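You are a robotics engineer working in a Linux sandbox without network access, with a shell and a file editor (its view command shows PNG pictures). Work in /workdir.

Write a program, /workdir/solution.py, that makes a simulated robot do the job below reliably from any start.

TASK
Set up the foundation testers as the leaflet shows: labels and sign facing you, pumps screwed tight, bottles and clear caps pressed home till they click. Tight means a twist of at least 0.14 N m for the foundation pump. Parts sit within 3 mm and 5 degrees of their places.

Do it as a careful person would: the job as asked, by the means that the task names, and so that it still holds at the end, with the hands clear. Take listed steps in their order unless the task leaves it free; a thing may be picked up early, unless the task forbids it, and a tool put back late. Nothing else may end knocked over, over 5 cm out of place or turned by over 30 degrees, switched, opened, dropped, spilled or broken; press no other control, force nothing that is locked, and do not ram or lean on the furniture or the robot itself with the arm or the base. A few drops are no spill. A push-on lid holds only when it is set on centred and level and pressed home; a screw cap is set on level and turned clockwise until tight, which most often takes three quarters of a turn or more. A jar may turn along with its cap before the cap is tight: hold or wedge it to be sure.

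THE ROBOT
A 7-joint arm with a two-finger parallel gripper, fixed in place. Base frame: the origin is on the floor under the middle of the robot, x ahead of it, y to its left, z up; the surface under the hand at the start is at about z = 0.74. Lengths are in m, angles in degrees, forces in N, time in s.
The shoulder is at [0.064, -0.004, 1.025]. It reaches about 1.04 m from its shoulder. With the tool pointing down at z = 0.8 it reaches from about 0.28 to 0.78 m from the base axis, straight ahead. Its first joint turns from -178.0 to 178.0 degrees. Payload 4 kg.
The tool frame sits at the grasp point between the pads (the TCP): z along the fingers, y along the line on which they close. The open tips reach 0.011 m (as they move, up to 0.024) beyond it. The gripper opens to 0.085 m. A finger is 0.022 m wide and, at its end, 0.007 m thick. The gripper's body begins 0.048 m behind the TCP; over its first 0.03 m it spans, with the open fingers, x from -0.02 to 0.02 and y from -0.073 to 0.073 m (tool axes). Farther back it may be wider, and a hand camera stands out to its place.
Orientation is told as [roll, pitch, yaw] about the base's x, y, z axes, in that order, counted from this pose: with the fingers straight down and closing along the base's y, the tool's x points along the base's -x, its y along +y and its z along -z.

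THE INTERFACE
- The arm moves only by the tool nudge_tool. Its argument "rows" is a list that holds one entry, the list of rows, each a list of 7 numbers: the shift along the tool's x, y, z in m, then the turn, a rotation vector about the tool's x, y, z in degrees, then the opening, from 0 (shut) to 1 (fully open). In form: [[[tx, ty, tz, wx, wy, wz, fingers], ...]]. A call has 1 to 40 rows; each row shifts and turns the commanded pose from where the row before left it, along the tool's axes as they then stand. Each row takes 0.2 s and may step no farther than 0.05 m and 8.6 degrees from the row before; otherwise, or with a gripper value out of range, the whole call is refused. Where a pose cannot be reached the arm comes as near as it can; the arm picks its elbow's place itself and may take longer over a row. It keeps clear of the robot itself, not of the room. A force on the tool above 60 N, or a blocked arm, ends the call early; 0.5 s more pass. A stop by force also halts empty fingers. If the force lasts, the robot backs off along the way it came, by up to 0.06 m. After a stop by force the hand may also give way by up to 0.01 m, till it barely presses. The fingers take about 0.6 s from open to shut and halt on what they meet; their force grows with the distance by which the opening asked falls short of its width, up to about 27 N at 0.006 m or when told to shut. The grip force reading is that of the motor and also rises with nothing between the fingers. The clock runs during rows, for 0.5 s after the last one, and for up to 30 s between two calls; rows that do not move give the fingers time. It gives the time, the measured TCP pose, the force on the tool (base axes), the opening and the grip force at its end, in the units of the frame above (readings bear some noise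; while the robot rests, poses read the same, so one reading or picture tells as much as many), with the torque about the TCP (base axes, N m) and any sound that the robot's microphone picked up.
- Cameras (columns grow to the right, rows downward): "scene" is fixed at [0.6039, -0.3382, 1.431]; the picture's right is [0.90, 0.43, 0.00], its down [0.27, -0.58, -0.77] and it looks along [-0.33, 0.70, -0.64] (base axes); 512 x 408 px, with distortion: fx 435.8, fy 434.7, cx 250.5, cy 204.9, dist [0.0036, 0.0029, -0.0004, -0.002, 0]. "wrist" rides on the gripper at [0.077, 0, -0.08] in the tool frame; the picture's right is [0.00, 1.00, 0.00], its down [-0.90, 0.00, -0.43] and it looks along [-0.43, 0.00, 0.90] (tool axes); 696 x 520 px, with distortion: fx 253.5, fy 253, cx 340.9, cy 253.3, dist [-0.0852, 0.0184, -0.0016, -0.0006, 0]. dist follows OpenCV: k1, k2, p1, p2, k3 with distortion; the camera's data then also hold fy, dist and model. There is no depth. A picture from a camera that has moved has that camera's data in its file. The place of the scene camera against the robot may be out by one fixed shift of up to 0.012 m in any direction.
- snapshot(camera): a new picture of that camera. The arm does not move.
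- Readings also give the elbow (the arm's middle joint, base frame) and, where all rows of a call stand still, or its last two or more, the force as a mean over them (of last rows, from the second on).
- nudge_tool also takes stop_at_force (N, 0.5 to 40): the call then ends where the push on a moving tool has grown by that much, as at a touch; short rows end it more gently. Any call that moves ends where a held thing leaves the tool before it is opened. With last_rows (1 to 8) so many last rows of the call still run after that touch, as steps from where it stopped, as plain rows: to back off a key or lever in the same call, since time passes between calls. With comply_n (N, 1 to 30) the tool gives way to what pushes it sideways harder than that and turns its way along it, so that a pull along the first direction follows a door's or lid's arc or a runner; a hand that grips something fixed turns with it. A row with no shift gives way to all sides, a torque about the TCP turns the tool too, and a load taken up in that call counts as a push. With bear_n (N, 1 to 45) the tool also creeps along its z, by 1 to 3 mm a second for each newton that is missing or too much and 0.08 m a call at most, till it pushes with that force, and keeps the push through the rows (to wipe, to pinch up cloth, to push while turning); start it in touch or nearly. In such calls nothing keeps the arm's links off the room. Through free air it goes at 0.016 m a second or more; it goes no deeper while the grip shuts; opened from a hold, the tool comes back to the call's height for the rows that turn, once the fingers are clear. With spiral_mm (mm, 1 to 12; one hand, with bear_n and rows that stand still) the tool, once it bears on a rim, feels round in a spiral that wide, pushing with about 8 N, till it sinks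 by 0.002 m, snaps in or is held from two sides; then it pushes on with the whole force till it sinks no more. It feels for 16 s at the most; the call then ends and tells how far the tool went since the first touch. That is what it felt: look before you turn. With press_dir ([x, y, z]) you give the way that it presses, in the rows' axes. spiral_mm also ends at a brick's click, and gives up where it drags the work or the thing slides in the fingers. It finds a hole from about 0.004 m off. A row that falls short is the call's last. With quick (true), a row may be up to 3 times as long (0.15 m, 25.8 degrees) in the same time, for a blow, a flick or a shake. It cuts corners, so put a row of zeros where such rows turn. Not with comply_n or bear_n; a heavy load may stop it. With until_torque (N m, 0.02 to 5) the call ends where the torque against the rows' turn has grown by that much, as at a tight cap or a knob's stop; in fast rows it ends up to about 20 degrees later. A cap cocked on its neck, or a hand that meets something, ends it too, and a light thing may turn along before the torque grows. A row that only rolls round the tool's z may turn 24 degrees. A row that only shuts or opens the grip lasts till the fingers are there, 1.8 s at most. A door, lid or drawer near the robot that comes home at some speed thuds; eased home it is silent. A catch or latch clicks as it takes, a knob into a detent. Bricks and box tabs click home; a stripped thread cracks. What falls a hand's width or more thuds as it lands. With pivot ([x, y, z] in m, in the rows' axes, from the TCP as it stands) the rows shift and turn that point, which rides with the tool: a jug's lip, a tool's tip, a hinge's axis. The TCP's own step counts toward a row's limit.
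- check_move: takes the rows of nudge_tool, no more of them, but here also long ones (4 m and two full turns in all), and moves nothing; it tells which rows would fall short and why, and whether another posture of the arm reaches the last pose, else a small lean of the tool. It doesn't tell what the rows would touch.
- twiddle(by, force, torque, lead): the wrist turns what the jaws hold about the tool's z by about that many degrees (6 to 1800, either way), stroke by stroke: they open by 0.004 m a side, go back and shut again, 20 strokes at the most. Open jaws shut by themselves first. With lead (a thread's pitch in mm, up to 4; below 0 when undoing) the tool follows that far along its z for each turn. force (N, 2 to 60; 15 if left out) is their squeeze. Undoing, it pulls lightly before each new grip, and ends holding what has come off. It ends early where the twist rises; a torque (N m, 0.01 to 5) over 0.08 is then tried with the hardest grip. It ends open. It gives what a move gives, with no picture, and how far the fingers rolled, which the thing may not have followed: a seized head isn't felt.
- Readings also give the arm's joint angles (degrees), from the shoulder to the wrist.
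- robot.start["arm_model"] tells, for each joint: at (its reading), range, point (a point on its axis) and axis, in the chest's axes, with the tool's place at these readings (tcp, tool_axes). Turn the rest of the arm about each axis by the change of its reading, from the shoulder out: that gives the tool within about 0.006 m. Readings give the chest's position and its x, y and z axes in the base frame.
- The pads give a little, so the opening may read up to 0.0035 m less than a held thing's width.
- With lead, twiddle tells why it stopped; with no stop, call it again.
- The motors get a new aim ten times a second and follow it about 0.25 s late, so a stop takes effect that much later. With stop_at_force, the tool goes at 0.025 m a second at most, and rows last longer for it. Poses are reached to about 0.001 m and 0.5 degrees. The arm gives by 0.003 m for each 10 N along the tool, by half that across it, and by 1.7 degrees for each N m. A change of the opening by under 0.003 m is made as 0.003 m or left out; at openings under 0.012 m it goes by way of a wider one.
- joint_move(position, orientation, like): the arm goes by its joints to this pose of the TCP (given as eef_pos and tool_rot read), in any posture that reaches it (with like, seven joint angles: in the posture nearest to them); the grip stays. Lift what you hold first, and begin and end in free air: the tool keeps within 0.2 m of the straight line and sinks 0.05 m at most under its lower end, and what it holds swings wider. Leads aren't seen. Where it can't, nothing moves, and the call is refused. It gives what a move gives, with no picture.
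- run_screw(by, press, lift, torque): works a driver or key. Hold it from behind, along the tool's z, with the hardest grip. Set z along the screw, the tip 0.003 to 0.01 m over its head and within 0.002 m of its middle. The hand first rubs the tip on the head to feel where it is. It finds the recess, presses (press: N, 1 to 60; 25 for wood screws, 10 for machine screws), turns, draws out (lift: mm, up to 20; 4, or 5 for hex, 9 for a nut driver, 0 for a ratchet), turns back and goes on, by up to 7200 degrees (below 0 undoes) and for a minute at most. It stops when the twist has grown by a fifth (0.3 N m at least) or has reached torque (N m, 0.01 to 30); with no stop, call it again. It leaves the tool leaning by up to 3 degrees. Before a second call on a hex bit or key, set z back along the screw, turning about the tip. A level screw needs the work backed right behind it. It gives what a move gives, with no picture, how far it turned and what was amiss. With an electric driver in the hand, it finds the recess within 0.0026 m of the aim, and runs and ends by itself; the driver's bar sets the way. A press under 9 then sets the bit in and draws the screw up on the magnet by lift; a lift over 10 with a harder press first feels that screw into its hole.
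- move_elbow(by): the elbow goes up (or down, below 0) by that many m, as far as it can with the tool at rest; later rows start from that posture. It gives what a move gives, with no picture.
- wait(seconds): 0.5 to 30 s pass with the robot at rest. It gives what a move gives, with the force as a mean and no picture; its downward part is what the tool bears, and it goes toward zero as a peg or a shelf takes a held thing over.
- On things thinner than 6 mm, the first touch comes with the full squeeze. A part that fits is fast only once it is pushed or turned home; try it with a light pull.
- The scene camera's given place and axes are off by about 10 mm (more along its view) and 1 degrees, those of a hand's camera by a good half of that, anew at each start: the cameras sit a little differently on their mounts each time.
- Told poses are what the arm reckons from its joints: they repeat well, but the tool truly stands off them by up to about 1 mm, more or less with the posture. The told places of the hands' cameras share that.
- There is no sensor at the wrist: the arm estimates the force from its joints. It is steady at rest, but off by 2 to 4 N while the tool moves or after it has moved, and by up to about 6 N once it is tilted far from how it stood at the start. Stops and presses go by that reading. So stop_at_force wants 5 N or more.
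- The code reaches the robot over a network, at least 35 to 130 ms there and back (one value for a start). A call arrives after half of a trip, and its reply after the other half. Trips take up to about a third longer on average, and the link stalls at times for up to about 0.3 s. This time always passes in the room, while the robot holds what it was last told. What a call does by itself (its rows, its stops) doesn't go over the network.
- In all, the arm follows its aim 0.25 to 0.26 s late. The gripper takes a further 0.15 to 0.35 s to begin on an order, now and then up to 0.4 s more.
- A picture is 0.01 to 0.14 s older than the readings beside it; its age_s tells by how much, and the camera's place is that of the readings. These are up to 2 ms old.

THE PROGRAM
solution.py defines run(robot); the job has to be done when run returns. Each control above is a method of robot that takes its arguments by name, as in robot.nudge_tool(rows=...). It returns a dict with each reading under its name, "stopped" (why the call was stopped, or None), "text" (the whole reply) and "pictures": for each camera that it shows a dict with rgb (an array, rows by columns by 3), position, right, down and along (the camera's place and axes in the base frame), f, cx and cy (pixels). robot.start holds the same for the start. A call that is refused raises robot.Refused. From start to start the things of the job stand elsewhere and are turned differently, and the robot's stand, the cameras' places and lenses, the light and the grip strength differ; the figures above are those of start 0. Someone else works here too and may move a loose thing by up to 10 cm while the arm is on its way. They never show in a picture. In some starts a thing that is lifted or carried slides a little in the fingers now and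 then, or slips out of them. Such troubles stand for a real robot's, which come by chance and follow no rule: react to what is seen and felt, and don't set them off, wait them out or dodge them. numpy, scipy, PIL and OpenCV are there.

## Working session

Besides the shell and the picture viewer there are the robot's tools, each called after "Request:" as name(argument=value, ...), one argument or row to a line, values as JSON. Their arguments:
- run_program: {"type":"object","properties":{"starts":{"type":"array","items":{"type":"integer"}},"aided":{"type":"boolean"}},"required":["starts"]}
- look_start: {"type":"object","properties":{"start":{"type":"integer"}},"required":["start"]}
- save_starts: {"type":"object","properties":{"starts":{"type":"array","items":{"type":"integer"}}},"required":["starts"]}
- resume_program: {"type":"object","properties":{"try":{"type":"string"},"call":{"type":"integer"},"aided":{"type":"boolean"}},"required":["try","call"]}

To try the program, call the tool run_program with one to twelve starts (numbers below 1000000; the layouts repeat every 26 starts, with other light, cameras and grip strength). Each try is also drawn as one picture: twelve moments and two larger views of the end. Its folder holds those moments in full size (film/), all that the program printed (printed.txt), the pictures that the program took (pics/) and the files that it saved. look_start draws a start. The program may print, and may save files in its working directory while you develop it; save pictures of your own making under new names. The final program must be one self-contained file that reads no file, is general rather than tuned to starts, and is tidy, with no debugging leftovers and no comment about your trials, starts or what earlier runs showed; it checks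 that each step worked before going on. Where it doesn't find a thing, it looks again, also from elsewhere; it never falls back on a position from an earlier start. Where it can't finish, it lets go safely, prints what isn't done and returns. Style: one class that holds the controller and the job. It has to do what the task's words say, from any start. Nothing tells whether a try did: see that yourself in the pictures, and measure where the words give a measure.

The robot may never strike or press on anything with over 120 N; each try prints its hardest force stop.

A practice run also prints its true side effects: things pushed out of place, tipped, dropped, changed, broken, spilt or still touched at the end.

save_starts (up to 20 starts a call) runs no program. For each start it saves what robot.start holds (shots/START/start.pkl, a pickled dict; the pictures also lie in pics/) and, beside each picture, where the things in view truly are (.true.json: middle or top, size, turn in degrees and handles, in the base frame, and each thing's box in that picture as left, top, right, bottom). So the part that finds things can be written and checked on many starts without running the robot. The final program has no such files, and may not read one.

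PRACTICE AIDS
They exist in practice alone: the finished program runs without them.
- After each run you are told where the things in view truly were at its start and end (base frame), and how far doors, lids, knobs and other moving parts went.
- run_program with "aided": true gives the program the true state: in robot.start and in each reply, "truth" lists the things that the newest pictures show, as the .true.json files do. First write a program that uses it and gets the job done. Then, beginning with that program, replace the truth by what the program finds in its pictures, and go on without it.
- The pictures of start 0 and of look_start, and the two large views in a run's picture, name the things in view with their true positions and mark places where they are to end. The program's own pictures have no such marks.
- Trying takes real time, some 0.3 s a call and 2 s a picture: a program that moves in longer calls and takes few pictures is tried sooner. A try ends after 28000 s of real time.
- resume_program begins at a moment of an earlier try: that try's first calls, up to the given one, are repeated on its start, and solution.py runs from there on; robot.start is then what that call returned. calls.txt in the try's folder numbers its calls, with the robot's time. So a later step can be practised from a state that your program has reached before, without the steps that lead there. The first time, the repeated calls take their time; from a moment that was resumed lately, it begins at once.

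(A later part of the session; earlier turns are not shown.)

```bash
cd /workdir && cat src/a_head.py src/b_geom.py
```

```text
"""Set up the foundation testers: bottles into the tray, pumps on, clear caps on, sign in."""
from itertools import islice, permutations, product
from types import SimpleNamespace as Record

import cv2
import numpy as np
from scipy.ndimage import gaussian_filter1d
from scipy.optimize import least_squares
from scipy.sparse.csgraph import dijkstra
from scipy.spatial.transform import Rotation

TABLE_Z = 0.74
UP = np.array([0.0, 0.0, 1.0])

# The hand. Lengths are in m, angles in degrees.
FINGERS_DOWN = np.diag([-1.0, 1.0, -1.0])
FULL_OPENING = 0.085
TIP = 0.0238                    # how far the nearly shut tips reach beyond the TCP
CAMERA = np.array([0.077, 0.0, -0.08])
CAMERA_AXES = np.array([(0, 1, 0), (-0.9, 0, -0.43), (-0.43, 0, 0.9)]).T
STILL = np.zeros(6)
JOINT_AXES = ((2, 1), (1, 1), (2, -1), (1, 1), (2, -1), (1, 1), (2, -1))
ELBOW_SWINGS = (0, -20, 20, -40, 40, -60, 60)
JOINT_EFFORT = np.array([1, 1, 1, 1, 1, 1, 0.4])
# The robot's own mast and the foot of its arm: (x, y, height, radius).
ROBOT_COLUMNS = ((-0.07, 0.19, 1.2, 0.07), (0.06, 0.0, 0.35, 0.07))

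# Each thing is a stack of pieces on its own z: (from, to, half x, half y); half y None is round.
SHAPES = {
    "bottle": ((0, 0.0665, 0.018, 0.018), (0.0665, 0.081, 0.009, None)),
    "pump": ((0, 0.0435, 0.002, None), (0.0435, 0.0535, 0.004, None),
             (0.0535, 0.072, 0.0128, None), (0.072, 0.0895, 0.008, None)),
    "cap": ((0, 0.041, 0.016, None),),
    "tester": ((0, 0.075, 0.018, 0.018), (0.075, 0.118, 0.016, None)),
    "tray": ((0, 0.030, 0.0428, 0.1047),),
    "rack": ((0, 0.062, 0.085, 0.030),),
    "rest": ((0, 0.026, 0.026, 0.090),),
    "sign": ((0, 0.160, 0.0015, 0.080),),
    "leaflet": ((0, 0.300, 0.050, 0.210),),
}
LEAFLET_FOOT = ((0, 0.03, 0.03, 0.210),)
LEAFLET_LEAN = 27
REST_FLOOR = 0.004
RADIUS = {"bottle": 0.018, "pump": 0.013, "cap": 0.016}
LENGTH = {"bottle": 0.081, "pump": 0.090, "cap": 0.041}
COLLAR = 0.053                  # the collar's lower rim above the end of the dip tube

# The tray's frame: origin under its middle, x away from the robot, y to the left.
POCKETS = {"ivory": (-0.011, 0.066), "honey": (-0.011, 0.0), "mocha": (-0.011, -0.066)}
SLOT_X = 0.031
RACK_HOLES = (-0.055, 0.0, 0.055)
RACK_SPOTS = (-0.055, -0.028, 0.0, 0.028, 0.055)

# Where a part's lower end sits above the table when it is home; a pump's, when it meets the thread.
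SEATS = {"bottle": 0.008, "pump": 0.030, "cap": 0.076, "sign": 0.010}
# How far above that a part meets the mouth of its hole: on the tray or bottle, and in the rack or rest.
MOUTHS = {"bottle": 0.022, "pump": 0.059, "cap": 0.036, "sign": 0.020}
PARKING_MOUTHS = {"pump": COLLAR, "sign": 0.022}
# Where to feel for a hole, in mm along the way a part can slide in the fingers and across it.
PROBES = {
    "pump": ((0, 0), (5, 0), (-5, 0), (0, 4), (0, -4), (10, 0), (-10, 0), (15, 0), (-15, 0)),
    "sign": tuple(sorted(product(np.arange(-10, 10.1, 2.5), (0, 2.5, -2.5)),
                         key=lambda probe: np.hypot(probe[0], 2 * probe[1]))),
}
THREAD_DEPTH = 0.008
THREAD_PITCH_MM = 3
PUMP_TORQUE = 0.26
SIGN_LEAN = 0.002               # the sign is left against the slot's rear wall, so that it cannot topple

# Grips on a lying part: (height on the part, width there, greatest roll about its axis, spin of the hand, cost).
# The first one serves to stand it up, the others only to get it out of a tight spot.
HOLDS = {
    "bottle": ((0.050, 0.036, 5, 0, 0), (0.033, 0.036, 15, 0, 0), (0.014, 0.036, 15, 0, 1), (0.080, 0.018, 40, 0, 3)),
    "pump": ((0.065, 0.026, 15, 0, 0), (0.063, 0.026, 30, 0, 0), (0.028, 0.004, 40, 0, 3), (0.012, 0.004, 40, 0, 5),
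             (0.086, 0.019, 35, 0, 4)),
    "cap": ((0.026, 0.032, 15, 0, 0), (0.020, 0.032, 30, 0, 0), (0.0205, 0.041, 40, 90, 2)),
}
RIGHTING_LEANS = (30, 37, 45, 52, 60)
SHIFTING_LEANS = range(-50, 51, 10)
# Grips from above on a standing part: (height of the finger tips on the part, width there).
TOP_HOLDS = {"bottle": (0.040, 0.036), "pump": (0.056, 0.026), "cap": (0.018, 0.032)}
AMPLE_GAP = 0.03
RISES = (0, 0.012, 0.028, 0.048, 0.07)

# Seeing.
CELL = 0.002
MAP_HEIGHT = 0.014
TABLE_BLUENESS = 0.35
TONES = {"ivory": 0.0, "honey": -0.55, "mocha": -1.2}
END_FULLNESS = 0.89             # halfway between the tints at a cap's open and shut ends
CHANCE_SUPPORT = 0.42           # the share of an outline that stray edges may confirm
HAND_ROW = 355                  # below this row the hand's camera sees only the hand
# Places of the camera in the tray's frame, and which way it faces: over the table, and near the tray.
HIGH_VIEWS = ((0.02, 0, 0.36, 0), (0.06, 0.2, 0.33, 45), (-0.08, 0.28, 0.32, 90), (0, 0.02, 0.31, 100),
              (-0.1, 0, 0.32, 0), (0.06, -0.2, 0.32, -45), (-0.08, -0.28, 0.32, -90), (0, -0.02, 0.31, -100))
LOW_VIEWS = ((0, -0.02, 0.19, -100), (0.01, 0, 0.18, 0), (0, 0.02, 0.19, 100))


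def turn(axis, degrees):
    """Rotation matrices about x, y or z (0, 1, 2), for one angle or an array of them."""
    angle = np.radians(degrees)
    i, j = (axis + 1) % 3, (axis + 2) % 3
    matrix = np.zeros(np.shape(angle) + (3, 3))
    matrix[..., axis, axis] = 1
    matrix[..., i, i] = matrix[..., j, j] = np.cos(angle)
    matrix[..., j, i] = np.sin(angle)
    matrix[..., i, j] = -np.sin(angle)
    return matrix


def apply(matrix, vector):
    return np.einsum("...ij,...j->...i", matrix, vector)


def unit(vector):
    return vector / np.maximum(np.linalg.norm(vector, axis=-1, keepdims=True), 1e-12)


def wrap(degrees, period=360):
    return (degrees + period / 2) % period - period / 2


def bearing(vector):
    return np.degrees(np.arctan2(vector[..., 1], vector[..., 0]))


def angle_between(first, second):
    return np.degrees(Rotation.from_matrix(first.T @ second).magnitude())


def effort(first, second):
    """How long a way it is between postures."""
    return (np.abs(first - second) * JOINT_EFFORT).max(-1)


def lying(heading):
    """The axes of a part that lies with its top toward this heading: x is then down."""
    return turn(2, heading) @ turn(1, 90)


def thing(kind, pos, rot, shape=None):
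    return Record(kind=kind, pos=np.array(pos, float), rot=rot, shape=shape or SHAPES[kind],
                  doubt=None, tones=[], shade=None, way_known=False)


def flat(kind):
    """A part that lies along x with its middle over the origin."""
    return thing(kind, (-LENGTH[kind] / 2, 0, RADIUS[kind]), lying(0))


def pointing_down(heading):
    """The axes of a tool that points down with its camera toward this heading."""
    return turn(2, np.add(heading, 180)) @ FINGERS_DOWN


def stands(part):
    return abs(part.rot[2, 2]) > 0.5


def upright(part):
    return part.rot[2, 2] > 0.5


def ground(part):
    """The height of what a part, or a row of like parts, rests on."""
    rot, pos = part.rot.reshape(-1, 3, 3)[0], part.pos.reshape(-1, 3)[0]
    return pos[2] + min(0, rot[2, 2]) * LENGTH[part.kind] - RADIUS[part.kind] * np.hypot(*rot[:2, 2])


def on_rack(part):
    return middle(part)[2] > TABLE_Z + 0.045


def middle(item):
    return item.pos + item.rot[:, 2] * item.shape[-1][1] / 2


def distance_to(item, points):
    """The signed distance of points from a thing's surface."""
    local = (points - item.pos) @ item.rot
    nearest = np.inf
    for low, high, half_x, half_y in item.shape:
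        along = np.abs(local[..., 2] - (low + high) / 2) - (high - low) / 2
        if half_y is None:
            sides = [np.hypot(local[..., 0], local[..., 1]) - half_x, along]
        else:
            sides = [np.abs(local[..., 0]) - half_x, np.abs(local[..., 1]) - half_y, along]
        outside = np.sqrt(sum(np.maximum(side, 0) ** 2 for side in sides))
        nearest = np.minimum(nearest, outside + np.minimum(np.maximum.reduce(sides), 0))
    return nearest


def corners(piece, count=24):
    """Points whose convex hull is one piece of a thing, in the thing's frame."""
    low, high, half_x, half_y = piece
    if half_y is None:
        angles = np.arange(count) * 2 * np.pi / count
        ring = half_x * np.c_[np.cos(angles), np.sin(angles)]
    else:
        ring = np.array([(1, 1), (-1, 1), (-1, -1), (1, -1)]) * (half_x, half_y)
    return np.array([(x, y, z) for z in (low, high) for x, y in ring])


def hand_balls(opening):
    """Balls (x, y, z, radius) in the tool frame that cover the fingers, and the rest of the hand."""
    half = opening / 2
    tip = np.sqrt(0.05715 ** 2 - (half - 0.0049) ** 2) - 0.032
    pad = [(x, half + 0.004, tip - z, 0.004)
           for x in (-0.007, 0, 0.007) for z in (0.004, 0.010, 0.016, 0.022, 0.028, 0.034)]
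    pad += [(x, half + y, tip - z, 0) for x in (-0.011, 0.011) for y in (0, 0.0075) for z in (0, 0.012)]
    links = [(x, half + y, tip - z, 0.008) for x in (-0.008, 0.008)
             for y, z in ((0.009, 0.044), (0.017, 0.048), (0.025, 0.052))]
    knuckle = np.array([0.0555 + 0.22 * min(half, 0.03), -0.064 - 0.54 * half])
    outer = np.linspace((half + 0.025, tip - 0.052), knuckle, 6)[1:]
    links += [(x, y, z, 0.009) for x in (-0.006, 0.006) for y, z in outer]
    links += [(x, (half + 0.021) / 2, (tip - 0.122) / 2, 0.008) for x in (-0.012, 0.012)]
    side = np.array(pad + links)
    body = [(0, y, -0.069, 0.022) for y in (-0.025, 0, 0.025)]
    body += [(0, 0, -0.108, 0.044), (0, 0, -0.135, 0.046), (0, 0, -0.31, 0.065)]
    body += [(0, 0, z, 0.052) for z in (-0.17, -0.205, -0.24, -0.275)]
    body += [(0.08, y, -0.09, 0.028) for y in (-0.01, 0.01)] + [(0.055, 0, -0.11, 0.025)]
    body += [(0.062, y, -0.16, 0.028) for y in (-0.03, 0, 0.03)]
    return np.vstack([side, side * (1, -1, 1, 1)]), np.array(body)


def in_line_of_sight(item, origin, points):
    """Whether the rays from the origin through the points meet a thing."""
    start, way = (origin - item.pos) @ item.rot, (points - origin) @ item.rot + 1e-12
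    met = np.zeros(points.shape[:-1], bool)
    for low, high, half_x, half_y in item.shape:
        spans = [(2, low, high)] + ([(0, -half_x, half_x), (1, -half_y, half_y)] if half_y else [])
        ends = [((a - start[axis]) / way[..., axis], (b - start[axis]) / way[..., axis]) for axis, a, b in spans]
        if half_y is None:
            square, mixed = (way[..., :2] ** 2).sum(-1), way[..., :2] @ start[:2]
            root = np.sqrt(np.maximum(mixed ** 2 - square * (start[:2] @ start[:2] - half_x ** 2), 0))
            ends.append(((-mixed - root) / square, (-mixed + root) / square))
        enters = np.maximum.reduce([np.minimum(*pair) for pair in ends])
        leaves = np.minimum.reduce([np.maximum(*pair) for pair in ends])
        met |= leaves > np.maximum(enters, 0)
    return met


def grown(item, margin):
    shape = [(low - margin, high + margin, half_x + margin, half_y and half_y + margin)
             for low, high, half_x, half_y in item.shape]
    return thing(item.kind, item.pos, item.rot, shape)


def reverse(part):
    """Turn a part end for end where it is."""
    centre = middle(part)
    part.rot = part.rot @ turn(0, 180)
    part.pos = centre - part.rot[:, 2] * LENGTH[part.kind] / 2


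def patch(pos, rot, x, across, along, spacing):
    """A grid of points at a given x in a thing's frame."""
    y, z = np.meshgrid(np.arange(*across, spacing), np.arange(*along, spacing))
    return np.stack([np.full_like(y, x), y, z], -1) @ rot.T + pos


def blueness(rgb):
    smooth = cv2.GaussianBlur(rgb, (0, 0), 0.7)
    return np.log((smooth[..., 2] + 12) / (smooth[..., 0] + 12))


def make_view(picture, mount_error, red_gain=None):
    """A picture with its camera; its blueness tells the table from what lies on it.

    Without a red gain, the colour cast is taken from the table, the bluest thing in sight.
    """
    rgb = picture["rgb"].astype(np.float32)
    if red_gain is None:
        raw = blueness(rgb)
        red_gain = np.exp(1.1 * (np.median(raw[raw > np.percentile(raw, 96) - 0.12]) - TABLE_BLUENESS))
    rgb[..., 0] *= red_gain
    left, _, right = np.linalg.svd(np.array([picture[axis] for axis in ("right", "down", "along")]).T)
    view = Record(rgb=rgb, red_gain=red_gain, blueness=blueness(rgb), hidden=np.zeros(rgb.shape[:2], np.float32),
                  told=(np.array(picture["position"]), left @ right), dist=picture["dist"],
                  focal=np.array([picture["f"], picture["fy"]]), centre=np.array([picture["cx"], picture["cy"]]))
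    return remount(view, mount_error)


def remount(view, error):
    pos, rot = view.told
    view.pos, view.rot = pos + rot @ error[:3], rot @ Rotation.from_rotvec(error[3:]).as_matrix()
    return view


def project(view, points):
    """Pixels of points; those far out of the camera's field land far out of the picture."""
    local = (points - view.pos) @ view.rot
    depth = np.maximum(local[..., 2], 1e-3)
    x, y = local[..., 0] / depth, local[..., 1] / depth
    r2 = x * x + y * y
    k1, k2, p1, p2, k3 = view.dist
    gain = np.where(r2 < 4, 1 + r2 * (k1 + r2 * (k2 + r2 * k3)), 1)
    x, y, r2 = (np.clip(value, -9, 9) for value in (x, y, r2))
    bent = [x * gain + 2 * p1 * x * y + p2 * (r2 + 2 * x * x), y * gain + 2 * p2 * x * y + p1 * (r2 + 2 * y * y)]
    return np.stack(bent, -1) * view.focal + view.centre


def sample(view, image, pixels):
    """An image's values at a grid of pixels; NaN off the picture and where the hand is in the way."""
    pixels = pixels.astype(np.float32)
    values = cv2.remap(image, pixels, None, cv2.INTER_LINEAR)
    values[cv2.remap(view.hidden, pixels, None, cv2.INTER_LINEAR, borderValue=1) > 0] = np.nan
    return values


def outline(view, item, spacing=4):
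    """Points on the outline of a thing's pieces as a camera sees it, its direction and outward normal."""
    found = []
    for piece in item.shape:
        points = corners(piece) @ item.rot.T + item.pos
        sight = unit(points.mean(0) - view.pos)
        across = unit(np.cross(sight, view.rot[:, 1] + 0.01 * view.rot[:, 0]))
        rays = (points - view.pos) @ np.c_[across, np.cross(sight, across), sight]
        if rays[:, 2].min() < 0.01:
            continue
        hull = cv2.convexHull((rays[:, :2] / rays[:, 2:]).astype(np.float32), returnPoints=False)[:, 0]
        for a, b in zip(points[hull], points[np.roll(hull, -1)]):
            count = int(np.linalg.norm(b - a) * view.focal[0] / np.linalg.norm(a - view.pos) / spacing) + 1
            normal = unit(np.cross(b - a, a - view.pos))
            normal *= np.sign(normal @ (a - points.mean(0)))
            found += [(a + (b - a) * (i + 0.5) / count, unit(b - a), normal) for i in range(count)]
    return np.array(found).reshape(-1, 3, 3).transpose(1, 0, 2)


def find_steps(view, image, pixels, normals, reach):
    """Where along the normals, within so many pixels, an image rises most, and how steeply."""
    offsets = np.arange(-reach - 2, reach + 2.01, 0.5)
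    profiles = sample(view, image, pixels[:, None] + offsets[:, None] * normals[:, None])
    slopes = 2 * gaussian_filter1d(np.nan_to_num(profiles), 1.6, axis=1, order=1)
    peak = slopes[:, 4:-4].argmax(1) + 4
    before, top, after = (slopes[np.arange(len(peak)), peak + step] for step in (-1, 0, 1))
    shift = np.clip(0.5 * (before - after) / np.minimum(before - 2 * top + after, -1e-9), -1, 1)
    return offsets[peak] + 0.5 * shift, np.where(np.isfinite(profiles).all(1), top, np.nan)


def match(evidence, item, headings, rim):
    """How well a thing's footprint, with a free rim round it, fits a map, and at which heading."""
    hull = np.vstack([corners(piece, 8) for piece in item.shape]) @ item.rot.T + item.pos
    span = int((np.hypot(hull[:, 0], hull[:, 1]).max() + rim) / CELL) + 1
    steps = np.arange(-span, span + 1) * CELL
    cells = np.stack(np.meshgrid(steps, steps, [MAP_HEIGHT], indexing="ij"), -1)[:, :, 0]
    best, heading = np.full(evidence.shape, -1.0), np.zeros(evidence.shape)
    for angle in headings:
        distance = distance_to(item, cells @ turn(2, angle))
        inside = np.clip(0.5 - distance / CELL, 0, 1)
        around = (1 - inside) * (distance < rim)
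        kernel = 0.6 * inside / inside.sum() - 0.4 * around / around.sum()
        score = cv2.filter2D(evidence, -1, kernel.astype(np.float32), borderType=cv2.BORDER_CONSTANT)
        heading[score > best] = angle
        best = np.maximum(best, score)
    return best, heading
```

```bash
cd /workdir && cat src/c_motion.py
```

```text
class TesterJob:
    """The arm's controller, what it knows of the table, and the job."""

    def __init__(self, robot):
        self.robot = robot
        self.clicked = False
        self.take_reading(robot.start)
        self.aim_pos, self.aim_rot = self.pos.copy(), self.rot.copy()
        self.opening = FULL_OPENING
        self.learn_arm(robot.start)
        self.mount_error = np.zeros(6)
        self.red_gain = None
        self.table = self.tray = self.rack = self.rest = self.sign = None
        self.columns = [thing("keep out", (x, y, TABLE_Z), np.eye(3), ((0, height, radius, None),))
                        for x, y, height, radius in ROBOT_COLUMNS]
        self.surroundings = []
        self.loose = []
        self.fitted = []
        self.load = None
        self.home = {"bottle": [], "pump": [], "cap": [], "sign": []}
        self.setbacks = 0
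        self.chance = np.random.default_rng(0)

    # ---------------------------------------------------------------- kinematics

    def learn_arm(self, start):
        """Fold the arm's model back to zero angles, where its axes lie along y and z."""
        model = start["arm_model"]
        self.limits = np.array(model["range"])
        chest_rot, chest = np.array(start["chest axes"]).T, np.array(start["chest position"])
        points = np.array(model["point"] + [model["tcp"]]) @ chest_rot.T + chest
        self.root = points[0]
        self.links = []
        rot = np.eye(3)
        for joint, (axis, sense) in enumerate(JOINT_AXES):
            rot = rot @ turn(axis, sense * model["at"][joint])
            self.links.append(rot.T @ (points[joint + 1] - points[joint]))
        self.flange = rot.T @ chest_rot @ np.array(model["tool_axes"]).T

    def forward(self, angles):
        """The tool's position and axes, and the joints' places, for joint angles (..., 7)."""
        rot = np.eye(3)
        places = [np.broadcast_to(self.root, angles.shape[:-1] + (3,))]
        for joint, (axis, sense) in enumerate(JOINT_AXES):
            rot = rot @ turn(axis, sense * angles[..., joint])
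            places.append(places[-1] + rot @ self.links[joint])
        return places[-1], rot @ self.flange, places

    def inverse(self, pos, rot):
        """Joint angles (..., postures, 7) for tool poses; NaN where a posture cannot reach."""
        links = self.links
        hand = (rot @ self.flange.T)[..., None, :, :]
        wrist = pos[..., None, :] - hand @ (links[5] + links[6]) - self.root - links[0] * UP
        swing = np.array(ELBOW_SWINGS, float)
        upper, lower = links[1] * (1, 0, 1) + links[2], links[3] + links[4]
        offset = links[0][1] + links[1][1]
        sideways = offset + upper[1] + lower[1]
        lengths = np.hypot(upper[0], upper[2]), np.hypot(lower[0], lower[2])
        skew = np.degrees(np.arctan2(lower[0], lower[2]) - np.arctan2(upper[0], upper[2]))
        with np.errstate(invalid="ignore"):
            for _ in range(2):
                span = (wrist ** 2).sum(-1) + offset ** 2 - 2 * offset * sideways - (upper[1] + lower[1]) ** 2
                cosine = (span - lengths[0] ** 2 - lengths[1] ** 2) / (2 * lengths[0] * lengths[1])
                bend = np.degrees(np.arccos(cosine)) - skew
                arm = apply(turn(2, -swing), upper + turn(1, bend) @ lower)
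                sideways = offset + arm[..., 1]
            ahead = np.sqrt(wrist[..., 0] ** 2 + wrist[..., 1] ** 2 - sideways ** 2)
            slew = bearing(wrist) - np.degrees(np.arctan2(sideways, ahead))
            lift = np.degrees(np.arctan2(ahead, wrist[..., 2]) - np.arctan2(arm[..., 0], arm[..., 2]))
            forearm = turn(2, slew) @ turn(1, lift) @ turn(2, -swing) @ turn(1, bend)
            left = np.swapaxes(forearm, -1, -2) @ hand
            roll = -bearing(left[..., :, 2])
            pitch = np.degrees(np.arccos(np.clip(left[..., 2, 2], -1, 1)))
            spin = -np.degrees(np.arctan2(left[..., 2, 1], -left[..., 2, 0]))
            angles = np.stack([slew, lift, swing + 0 * slew, bend, roll, pitch, spin], -1)
            flipped = angles * (1, 1, 1, 1, 1, -1, 1) + (0, 0, 0, 0, 180, 0, 180)
            return wrap(np.concatenate([angles, flipped], -2))

    def strain(self, angles):
        """How awkward postures are: near a joint's limit, a straight wrist or a swung elbow."""
        room = np.minimum(angles - self.limits[:, 0], self.limits[:, 1] - angles)
        least = np.array([10, 6, 10, 5, 10, 5, 10])
        cost = (np.clip(1 - (room - least) / 20, 0, 1) ** 2).sum(-1) * 2
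        cost += 3 * np.clip(1 - np.abs(angles[..., 5]) / 25, 0, 1)
        cost += 3 * np.clip(1 - (angles[..., 3] - 12) / 20, 0, 1)
        cost += np.abs(angles[..., 2]) / 50 + np.abs(angles[..., 4]) / 200
        return np.where((room > least).all(-1) & (angles[..., 3] > 12), cost, np.inf)

    # ---------------------------------------------------------------- keeping clear

    def obstacles(self, *leaving_out):
        items = [self.tray, self.rack, self.rest, self.sign, *self.columns, *self.surroundings, *self.loose, *self.fitted]
        skipped = leaving_out + (self.load and self.load.item,)
        return [item for item in items if item is not None and not any(item is other for other in skipped)]

    @staticmethod
    def gap(centres, radii, obstacles):
        """The least distance from the obstacles of each set of balls (sets, balls, 3)."""
        least = np.full(len(centres), AMPLE_GAP)
        hubs = centres.mean(1)
        spread = (np.linalg.norm(centres - hubs[:, None], axis=-1) + radii).max(initial=0)
        for item in obstacles:
            near = distance_to(item, hubs) < spread + least
            if near.any():
                least[near] = np.minimum(least[near], (distance_to(item, centres[near]) - radii).min(1))
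        return least

    def ball_gap(self, pos, rot, balls, obstacles, floor=0.0):
        """The gap that balls which ride with the tool leave to the obstacles and the table."""
        centres = pos[:, None] + np.einsum("nij,bj->nbi", rot, balls[:, :3])
        height = (centres[..., 2] - balls[:, 3]).min(1) - TABLE_Z
        return np.minimum(self.gap(centres, balls[:, 3], obstacles), height + floor)

    def arm_gap(self, angles, obstacles):
        places = self.forward(angles)[2]
        centres = np.concatenate([np.linspace(places[2], places[3], 2, endpoint=False, axis=1),
                                  np.linspace(places[3], places[5], 6, axis=1)], 1)
        height = centres[..., 2].min(1) - 0.055 - TABLE_Z
        return np.minimum(self.gap(centres, np.full(8, 0.055), obstacles), height)

    @staticmethod
    def load_balls(load):
        """Balls in the tool frame that cover a held thing."""
        balls = []
        for low, high, half_x, half_y in load.item.shape:
            radius = max(0.01, half_x * (1.4 if half_y else 1))
            reach = max(0, (half_y or 0) - radius)
            balls += [(0, y, z, radius) for z in np.linspace(low + 0.004, high - 0.004, 5)
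                      for y in np.unique(np.linspace(-reach, reach, 9))]
        balls = np.array(balls)
        return np.c_[balls[:, :3] @ load.rot.T + load.pos, balls[:, 3]]

    def rate(self, pos, rot, rises, opening, obstacles, coming_from=None):
        """Rate tool poses that are reached straight from above, by way of these heights.

        Gives each pose's cost (inf if it cannot be done) and the posture at its highest point.
        """
        path = pos[:, None] + np.multiply.outer(rises, UP)
        angles = self.inverse(path[:, [0, -1]], rot[:, None])
        with np.errstate(invalid="ignore"):
            before = self.angles if coming_from is None else coming_from
            costs = self.strain(angles).max(1) + effort(before, angles[:, 1]) / 300
            costs += angles[:, 1, :, 5] * before[5] < 0
            costs[~(np.abs(angles[:, 0] - angles[:, 1]).max(-1) < 40)] = np.inf
        best = costs.argmin(1)
        index = np.arange(len(pos))
        cost, angles = costs[index, best], angles[index, :, best]
        fingers, body = hand_balls(opening)
        gap = np.full(len(pos), AMPLE_GAP)
        for step in range(len(rises)):
            live = np.isfinite(cost) & (gap > 0.001)
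            if live.any():
                at = path[live, step], rot[live]
                gap[live] = np.minimum.reduce([
                    gap[live], self.ball_gap(*at, fingers, obstacles, floor=0.02),
                    self.ball_gap(*at, body, obstacles) + 0.002])
        live = np.isfinite(cost) & (gap > 0.001)
        if live.any():
            gap[live] = np.minimum(gap[live], self.arm_gap(angles[live, 0], obstacles) - 0.01)
        cost = cost + 6 * np.clip(1 - gap / 0.012, 0, 1) ** 2
        cost += 0.5 * self.setbacks * self.chance.random(len(pos))      # so that a new try differs
        return np.where(gap > 0.001, cost, np.inf), angles[:, 1]

    # ---------------------------------------------------------------- moving

    def take_reading(self, reply):
        self.reply = reply
        self.pos = np.array(reply["eef_pos"])
        self.rot = Rotation.from_euler("xyz", reply["tool_rot"], degrees=True).as_matrix() @ FINGERS_DOWN
        self.angles = np.array(reply["joint angles"])
        self.width = reply["width"]
        heard = [line for line in reply.get("text", "").splitlines() if line.startswith("heard")]
        self.clicked |= any("snap" in line or "click" in line for line in heard)
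        return reply

    def hold_here(self):
        self.aim_pos, self.aim_rot = self.pos.copy(), self.rot.copy()

    def send(self, rows, **options):
        """Run rows; after a stop or a press the aim is where the tool stands."""
        rows = [[float(value) for value in row] + [self.opening / FULL_OPENING] for row in rows]
        for first in range(0, len(rows), 40):
            reply = self.take_reading(self.robot.nudge_tool(rows=[rows[first:first + 40]], **options))
            if reply["stopped"] or "bear_n" in options:
                self.hold_here()
                break
        self.check_hold()
        return reply

    def check_hold(self):
        if self.load and self.width < 0.4 * self.load.width:
            item, self.load = self.load.item, None
            self.forget(item)
            raise RuntimeError(f"the {item.kind} slipped out of the fingers")

    def forget(self, item):
        self.loose = [other for other in self.loose if other is not item]

    def move(self, pos, rot=None, step=0.03, **options):
        """Go in a straight line."""
        rot = self.aim_rot if rot is None else rot
        twist = Rotation.from_matrix(self.aim_rot.T @ rot).as_rotvec(degrees=True)
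        shift = pos - self.aim_pos
        count = int(max(1, np.ceil(np.linalg.norm(shift) / step), np.ceil(np.linalg.norm(twist) / 8)))
        rows = []
        for row in range(count):
            axes = self.aim_rot @ Rotation.from_rotvec(twist * row / count, degrees=True).as_matrix()
            rows.append(np.r_[axes.T @ shift, twist] / count)
        self.aim_pos, self.aim_rot = np.array(pos), rot
        return self.send(rows, **options)

    def rise(self, height, **options):
        return self.move(self.aim_pos + height * UP, **options)

    def settle(self, pos, rot=None, within=0.0004):
        """Go to a pose, then take out what the joints' friction leaves over."""
        self.move(pos, rot, step=0.015)
        for _ in range(4):
            miss = (pos - self.pos) * (1, 1, 0)
            if np.linalg.norm(miss) < within or np.linalg.norm(miss) > 0.004:
                break
            self.move(self.aim_pos + 0.7 * miss)

    def set_opening(self, opening):
        self.opening = float(np.clip(opening, 0, FULL_OPENING))
        self.send([STILL] * 2)

    def free_test(self, goal):
        """A test of whether postures keep clear of everything; near here and the goal, less room will do."""
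        fingers, body = hand_balls(max(self.opening, self.width))
        groups = [fingers, body] + ([self.load_balls(self.load)] if self.load else [])
        obstacles = self.obstacles()

        def gaps(angles):
            pos, rot, _ = self.forward(angles)
            found = [self.ball_gap(pos, rot, balls, obstacles) for balls in groups]
            return pos, np.minimum.reduce(found + [self.arm_gap(angles, obstacles)])

        def free(angles):
            pos, gap = gaps(angles)
            wanted = (end_gaps - 0.003 + 0.2 * np.linalg.norm(pos[:, None] - ends, axis=-1)).min(1)
            return gap >= np.minimum(wanted, 0.02)

        ends, end_gaps = gaps(np.array([self.angles, goal]))
        return free

    def raised(self, angles, heights):
        """Postures like this one with the tool higher, drawn in where the reach asks for it."""
        pos, rot, _ = self.forward(angles)
        inward = unit((self.root - pos) * (1, 1, 0))
        options = self.inverse(np.array([pos + height * UP + share * height * inward
                                         for height in heights for share in (0, 0.7)]), rot)
        change = np.where(np.isfinite(self.strain(options)), np.abs(options - angles).max(-1), np.inf)
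        return options[np.arange(len(options)), change.argmin(1)][change.min(1) < 60]

    def route(self, goal):
        """Postures that lead clear from here to the goal: the shortest way through a growing set of stops."""
        free = self.free_test(goal)
        stops = np.array([self.angles, goal])
        more = np.vstack([self.raised(angles, (0.03, 0.07, 0.13, 0.2)) for angles in (*stops, stops.mean(0))])
        tested = {}
        for scatter in (10, 20, 30, 40, 0):
            stops = np.vstack([stops, more[free(more)] if len(more) else more])
            lengths = effort(stops[:, None], stops) + 15
            lengths[[a for a, b in tested if not tested[a, b]], [b for a, b in tested if not tested[a, b]]] = np.inf
            for _ in range(150):
                toward_goal = dijkstra(lengths, indices=1, return_predecessors=True)[1]
                if toward_goal[0] < 0:
                    break
                way = [0]
                while way[-1] != 1:
                    way.append(toward_goal[way[-1]])
                for a, b in zip(way, way[1:]):
                    if (a, b) not in tested:
                        path = np.linspace(stops[a], stops[b], 2 + int(effort(stops[a], stops[b]) / 2.5))
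                        tested[a, b] = tested[b, a] = free(path).all()
                    if not tested[a, b]:
                        lengths[a, b] = lengths[b, a] = np.inf
                        break
                else:
                    return stops[way]
            pairs = stops[self.chance.integers(len(stops), size=(2, 80))]
            more = pairs.mean(0) + self.chance.normal(0, scatter, (80, 7)) * (0.6, 0.6, 0.6, 1, 1.5, 1, 2)
            more = more[np.isfinite(self.strain(more))]
        return None

    def swing(self, start, posture, pose=None):
        """One leg by the joints; a leg that the robot will not plan is taken in halves."""
        pos, rot = pose or self.forward(posture)[:2]
        told = Rotation.from_matrix(rot @ FINGERS_DOWN).as_euler("xyz", degrees=True)
        try:
            self.take_reading(self.robot.joint_move(
                position=pos.tolist(), orientation=told.tolist(), like=posture.tolist()))
            self.aim_pos, self.aim_rot = pos, rot
        except self.robot.Refused:
            if np.abs(posture - start).max() > 8:
                self.swing(start, (start + posture) / 2)
                return self.swing((start + posture) / 2, posture, pose)
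            self.move(pos, rot, step=0.015)
        if self.reply["stopped"]:
            self.hold_here()
        self.check_hold()
        if np.linalg.norm(self.pos - pos) > 0.008 or angle_between(self.rot, rot) > 3:
            raise RuntimeError("the arm did not get where it was sent")

    def travel(self, pos, rot, posture):
        """Go through free air to a pose, ending in the given posture."""
        stops = self.route(posture)
        while stops is None:
            if self.pos[2] > TABLE_Z + 0.25 or self.rise(0.04, stop_at_force=20)["stopped"] \
                    or self.aim_pos[2] - self.pos[2] > 0.01:
                raise RuntimeError("no clear way for the arm")
            stops = self.route(posture)
        way = [stops[0]]
        for a, b in zip(stops, stops[1:]):
            count = int(np.ceil(max(np.abs(b - a)[:6].max() / 40, abs(b[6] - a[6]) / 120, 0.01)))
            way += list(np.linspace(a, b, count + 1)[1:])
        for start, end in zip(way, way[1:-1]):
            self.swing(start, end)
        self.swing(way[-2], posture, (pos, rot))
```

```bash
cd /workdir && cat src/d_plan.py
```

```text
    # ---------------------------------------------------------------- choosing grips and places

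    def at(self, x, y, z=0.0):
        """A point given in the tray's frame."""
        return self.tray.pos + self.tray.rot @ (x, y, z)

    @staticmethod
    def side_grip(part, hold, opening, lean, roll, spin):
        """The tool's poses at the side of parts, leaning toward their top, and how deep the tips go."""
        rot = part.rot @ turn(1, -90) @ turn(0, roll) @ turn(1, lean) @ turn(2, spin) @ FINGERS_DOWN
        point = part.pos + part.rot[..., 2] * hold
        corner = 0.011 * np.abs(rot[..., 2, 0]) + (opening / 2 + 0.008) * np.abs(rot[..., 2, 1])
        depth = np.minimum((point[..., 2] - ground(part) - 0.0025 - corner) / -rot[..., 2, 2], 0.012)
        return point + (depth - TIP)[..., None] * rot[..., 2], rot, depth

    @staticmethod
    def make_grip(part, cost, pos, rot, posture, opening, width, hover, lean=0.0, roll=0.0):
        """A grip, with where the part will sit in the tool's frame; the pads roll it square to them."""
        load = Record(item=part, pos=rot.T @ (part.pos - pos), rot=rot.T @ part.rot @ turn(2, roll),
                      posture=posture, width=width)
        return Record(cost=cost, pos=pos, rot=rot, posture=posture, opening=opening, hover=hover, lean=lean, load=load)

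    def side_grips(self, part, holds, leans):
        """The ways to take a part that lies or stands on its head, best first: one for each lean and spin."""
        best = {}
        obstacles = self.obstacles()
        for (hold, width, most_roll, across, extra), slack in product(holds, (0.02, 0.011, 0.006)):
            rolls = range(-most_roll, most_roll + 1, 5)
            if stands(part):
                rolls, leans, across = range(0, 360, 90 if part.kind == "bottle" else 30), (-37, -45, -55), 0
            lean, roll, spin = np.array(list(product((0,) if across else leans, rolls, (across, across + 180))), float).T
            opening = max(width + slack, 0.013)
            pos, rot, depth = self.side_grip(part, hold, opening, lean, roll, spin)
            squared = np.swapaxes(part.rot @ turn(2, roll), 1, 2)
            shut = self.ball_gap(apply(squared, pos - part.pos), squared @ rot, hand_balls(width)[0],
                                 [thing(part.kind, np.zeros(3), np.eye(3))], floor=1.0)
            sound = np.flatnonzero((depth > 0.0025) & (shut > -0.002))
            cost, postures = self.rate(pos[sound], rot[sound], RISES, opening, obstacles)
            cost += extra + np.abs(roll[sound]) / 12 * (not stands(part)) + np.clip(0.006 - depth[sound], 0, 1) * 300
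            for i, total, posture in zip(sound, cost, postures):
                key = lean[i], spin[i]
                if total < (best[key].cost if key in best else np.inf):
                    best[key] = self.make_grip(part, total, pos[i], rot[i], posture, opening, width, RISES[-1],
                                               lean[i], roll[i])
        return sorted(best.values(), key=lambda grip: grip.cost)

    def rated_grips(self, part, pos, rot, width, extra, rises):
        """Those of these grips that can be done, each with its handiest opening, best first."""
        openings = width + np.array([0.04, 0.02, 0.011, 0.006])
        costs, postures = zip(*(self.rate(pos, rot, rises, opening, self.obstacles()) for opening in openings))
        return sorted((self.make_grip(part, costs[best][i] + extra[i], pos[i], rot[i], postures[best][i],
                                      openings[best], width, rises[-1])
                       for i, best in enumerate(np.argmin(costs, 0)) if np.isfinite(costs[best][i])),
                      key=lambda grip: grip.cost)

    def top_grips(self, part):
        """The ways to take an upright part from above; shutting along its doubtful way centres it."""
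        height, width = TOP_HOLDS[part.kind]
        rot = pointing_down(bearing(part.rot[:, 0]) + np.arange(0, 360, 90 if part.kind == "bottle" else 15))
        extra = np.zeros(len(rot)) if part.doubt is None else 3 * np.abs(rot[..., 0] @ part.doubt)
        pos = np.tile(part.pos + (height + TIP) * UP, (len(rot), 1))
        return self.rated_grips(part, pos, rot, width, extra, RISES)

    def sign_grips(self):
        """The ways to take the sign by its upper edge or by a side edge."""
        _, height, thickness, half = SHAPES["sign"][0]
        spots = [(side, height - 0.02) for side in np.linspace(0.02 - half, half - 0.02, 7)]
        spots += [(sense * (half - 0.02), height - down) for sense in (1, -1) for down in (0.045, 0.07)]
        side, level, lean, heading = np.array([(*spot, lean, heading) for spot, lean, heading
                                               in product(spots, range(-75, 76, 15), (90, -90))]).T
        rot = self.sign.rot @ turn(0, lean) @ pointing_down(heading)
        pads = self.sign.pos + np.outer(side, self.sign.rot[:, 1]) + np.outer(level, UP)
        return self.rated_grips(self.sign, pads + (0.012 - TIP) * rot[..., 2], rot, 2 * thickness,
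                                40 * np.abs(side) + np.abs(lean) / 30, RISES[:-1])

    def best_release(self, load, part_pos, part_rot, opening, rises=RISES, extra=0.0):
        """Of these poses for a held part, the one that the hand reaches best, or None."""
        rot = part_rot @ load.rot.T
        pos = part_pos - rot @ load.pos
        cost, postures = self.rate(pos, rot, rises, opening, self.obstacles(load.item), load.posture)
        cost = cost + extra
        if not np.isfinite(cost).any():
            return None
        i = cost.argmin()
        return Record(cost=cost[i], pos=pos[i], rot=rot[i], posture=postures[i], opening=opening,
                      part_pos=part_pos[i], part_rot=part_rot[i], hover=rises[-1])

    def rack_places(self, part):
        """The free places on the pump rack where this part could stand, and what a grip from above costs there."""
        pump = part.kind == "pump"
        rot = pointing_down(np.arange(0, 360, 30))
        height, width = TOP_HOLDS[part.kind]
        places = []
        for x in RACK_HOLES if pump else RACK_SPOTS:
            place = self.rack.pos + self.rack.rot @ (x, 0, self.rack.shape[0][1] - COLLAR * pump)
            if all(np.linalg.norm((middle(other) - place)[:2]) > 0.05
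                   for other in self.loose if other is not part and on_rack(other)):
                pos = np.tile(place + (height + TIP) * UP, (len(rot), 1))
                cost = np.sort(self.rate(pos, rot, RISES, width + 0.02, self.obstacles(part))[0])[len(rot) // 2]
                places += [(place, cost)] * int(np.isfinite(cost))
        return places

    def stand_release(self, load, places):
        """Where and how to stand a held part on the pump rack, or None."""
        if not places:
            return None
        spins = np.arange(0, 360, 15.0)
        pos, cost = (np.repeat(values, len(spins), 0) for values in zip(*places))
        return self.best_release(load, pos, np.tile(turn(2, spins), (len(places), 1, 1)), load.width + 0.018,
                                 RISES if load.item.kind == "pump" else RISES[:-1], cost - cost.min())

    def home_release(self, load, shade):
        """How to bring a held part to its place in the tray; for a pump, with room to turn the hand."""
        kind = load.item.kind
        place = self.at(*((SLOT_X, 0) if kind == "sign" else POCKETS[shade]), SEATS[kind])
        rot = self.tray.rot @ turn(2, np.arange(0, 360, 360 if kind in ("bottle", "sign") else 15))
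        extra = 0.0
        if kind == "pump":
            pos = np.tile(place - rot[0] @ load.rot.T @ load.pos - THREAD_DEPTH * UP, (len(rot), 1))
            gaps = self.ball_gap(pos, rot @ load.rot.T, hand_balls(0)[1], self.obstacles(load.item))
            tightest = np.min([np.roll(gaps, step) for step in range(-8, 9)], 0)
            extra = 300 * np.clip(0.012 - tightest, 0, 1)
        return self.best_release(load, np.tile(place, (len(rot), 1)), rot, load.width + 0.012,
                                 RISES[:-1] if kind == "sign" else RISES, extra)

    def plan_fitting(self, part, shade):
        """A grip on an upright part or the sign, and the release at its place, or None."""
        grips = self.sign_grips() if part is self.sign else self.top_grips(part)
        plans = ((grip, self.home_release(grip.load, shade)) for grip in grips)
        feasible = islice((plan for plan in plans if plan[1]), 12 if part is self.sign else 4)
        return min(feasible, key=lambda plan: plan[0].cost + plan[1].cost, default=None)

    def plan_righting(self, part):
        """A leaning grip on a lying part, and a release that stands it on the rack, or None."""
        plans = []
        places = self.rack_places(part)
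        for grip in [] if stands(part) else self.side_grips(part, HOLDS[part.kind][:1], RIGHTING_LEANS):
            release = self.stand_release(grip.load, places)
            if release:
                grip.cost += release.cost + abs(grip.lean - 45) / 20
                plans.append((grip, release))
        return min(plans, key=lambda plan: plan[0].cost, default=None)

    def open_places(self, part):
        """Lying poses on the open table where a leaning grip on this part would be easy."""
        x, y, heading = np.array(list(product(np.arange(-0.175, -0.02, 0.025), np.arange(-0.15, 0.28, 0.03),
                                              range(0, 360, 20)))).T
        rot = lying(heading)
        centre = self.tray.pos + np.c_[x, y, np.full(len(x), RADIUS[part.kind])] @ self.tray.rot.T
        pos = centre - rot[..., 2] * LENGTH[part.kind] / 2
        obstacles = self.obstacles(part) + self.testers()
        spine = np.c_[np.zeros((5, 2)), np.linspace(0, LENGTH[part.kind], 5), np.full(5, RADIUS[part.kind])]
        room = self.ball_gap(pos, rot, spine, obstacles, floor=1.0)
        pos, rot, room = pos[room > 0.008], rot[room > 0.008], room[room > 0.008]
        if not len(pos):
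            return pos, rot, room
        hold, width = HOLDS[part.kind][0][:2]
        grips = (self.side_grip(thing(part.kind, pos, rot), hold, width + 0.02, 42.0, 0.0, spin) for spin in (0.0, 180.0))
        cost = np.minimum(*(self.rate(*grip[:2], RISES, width + 0.02, obstacles)[0] + 0.5 * i
                            for i, grip in enumerate(grips)))
        cost += 2 * np.clip(1 - room / 0.03, 0, 1) + 2 * np.linalg.norm(pos - part.pos, axis=1)
        order = [i for i in np.argsort(cost)[:120] if np.isfinite(cost[i])]
        return pos[order], rot[order], cost[order]

    def plan_shift(self, part):
        """A grip on a part and a release that lays it down in the open, or None."""
        grips = self.side_grips(part, HOLDS[part.kind], SHIFTING_LEANS)
        pos, rot, extra = self.open_places(part) if grips else ([], [], [])
        plans = ((grip, self.best_release(grip.load, pos, rot, grip.opening, extra=extra))
                 for grip in sorted(grips, key=lambda grip: grip.cost + abs(grip.lean) / 40) if len(pos))
        return min(islice((plan for plan in plans if plan[1]), 6), default=None,
                   key=lambda plan: plan[0].cost + abs(plan[0].lean) / 40 + plan[1].cost / 2)

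    def testers(self):
        """The room that the finished testers will take."""
        return [thing("tester", self.at(*pocket), self.tray.rot) for pocket in POCKETS.values()]

    def will_be_hemmed_in(self, part):
        """Whether a part is much easier to take now than it will be with the testers standing."""
        def best_cost():
            return min((grip.cost for grip in self.side_grips(part, HOLDS[part.kind], SHIFTING_LEANS)), default=99)

        if min(distance_to(tester, middle(part)) for tester in self.testers()) > 0.13:
            return False
        now, fitted = best_cost(), self.fitted
        self.fitted = self.testers()
        later, self.fitted = best_cost(), fitted
        return later > max(now + 1.5, 4)
```

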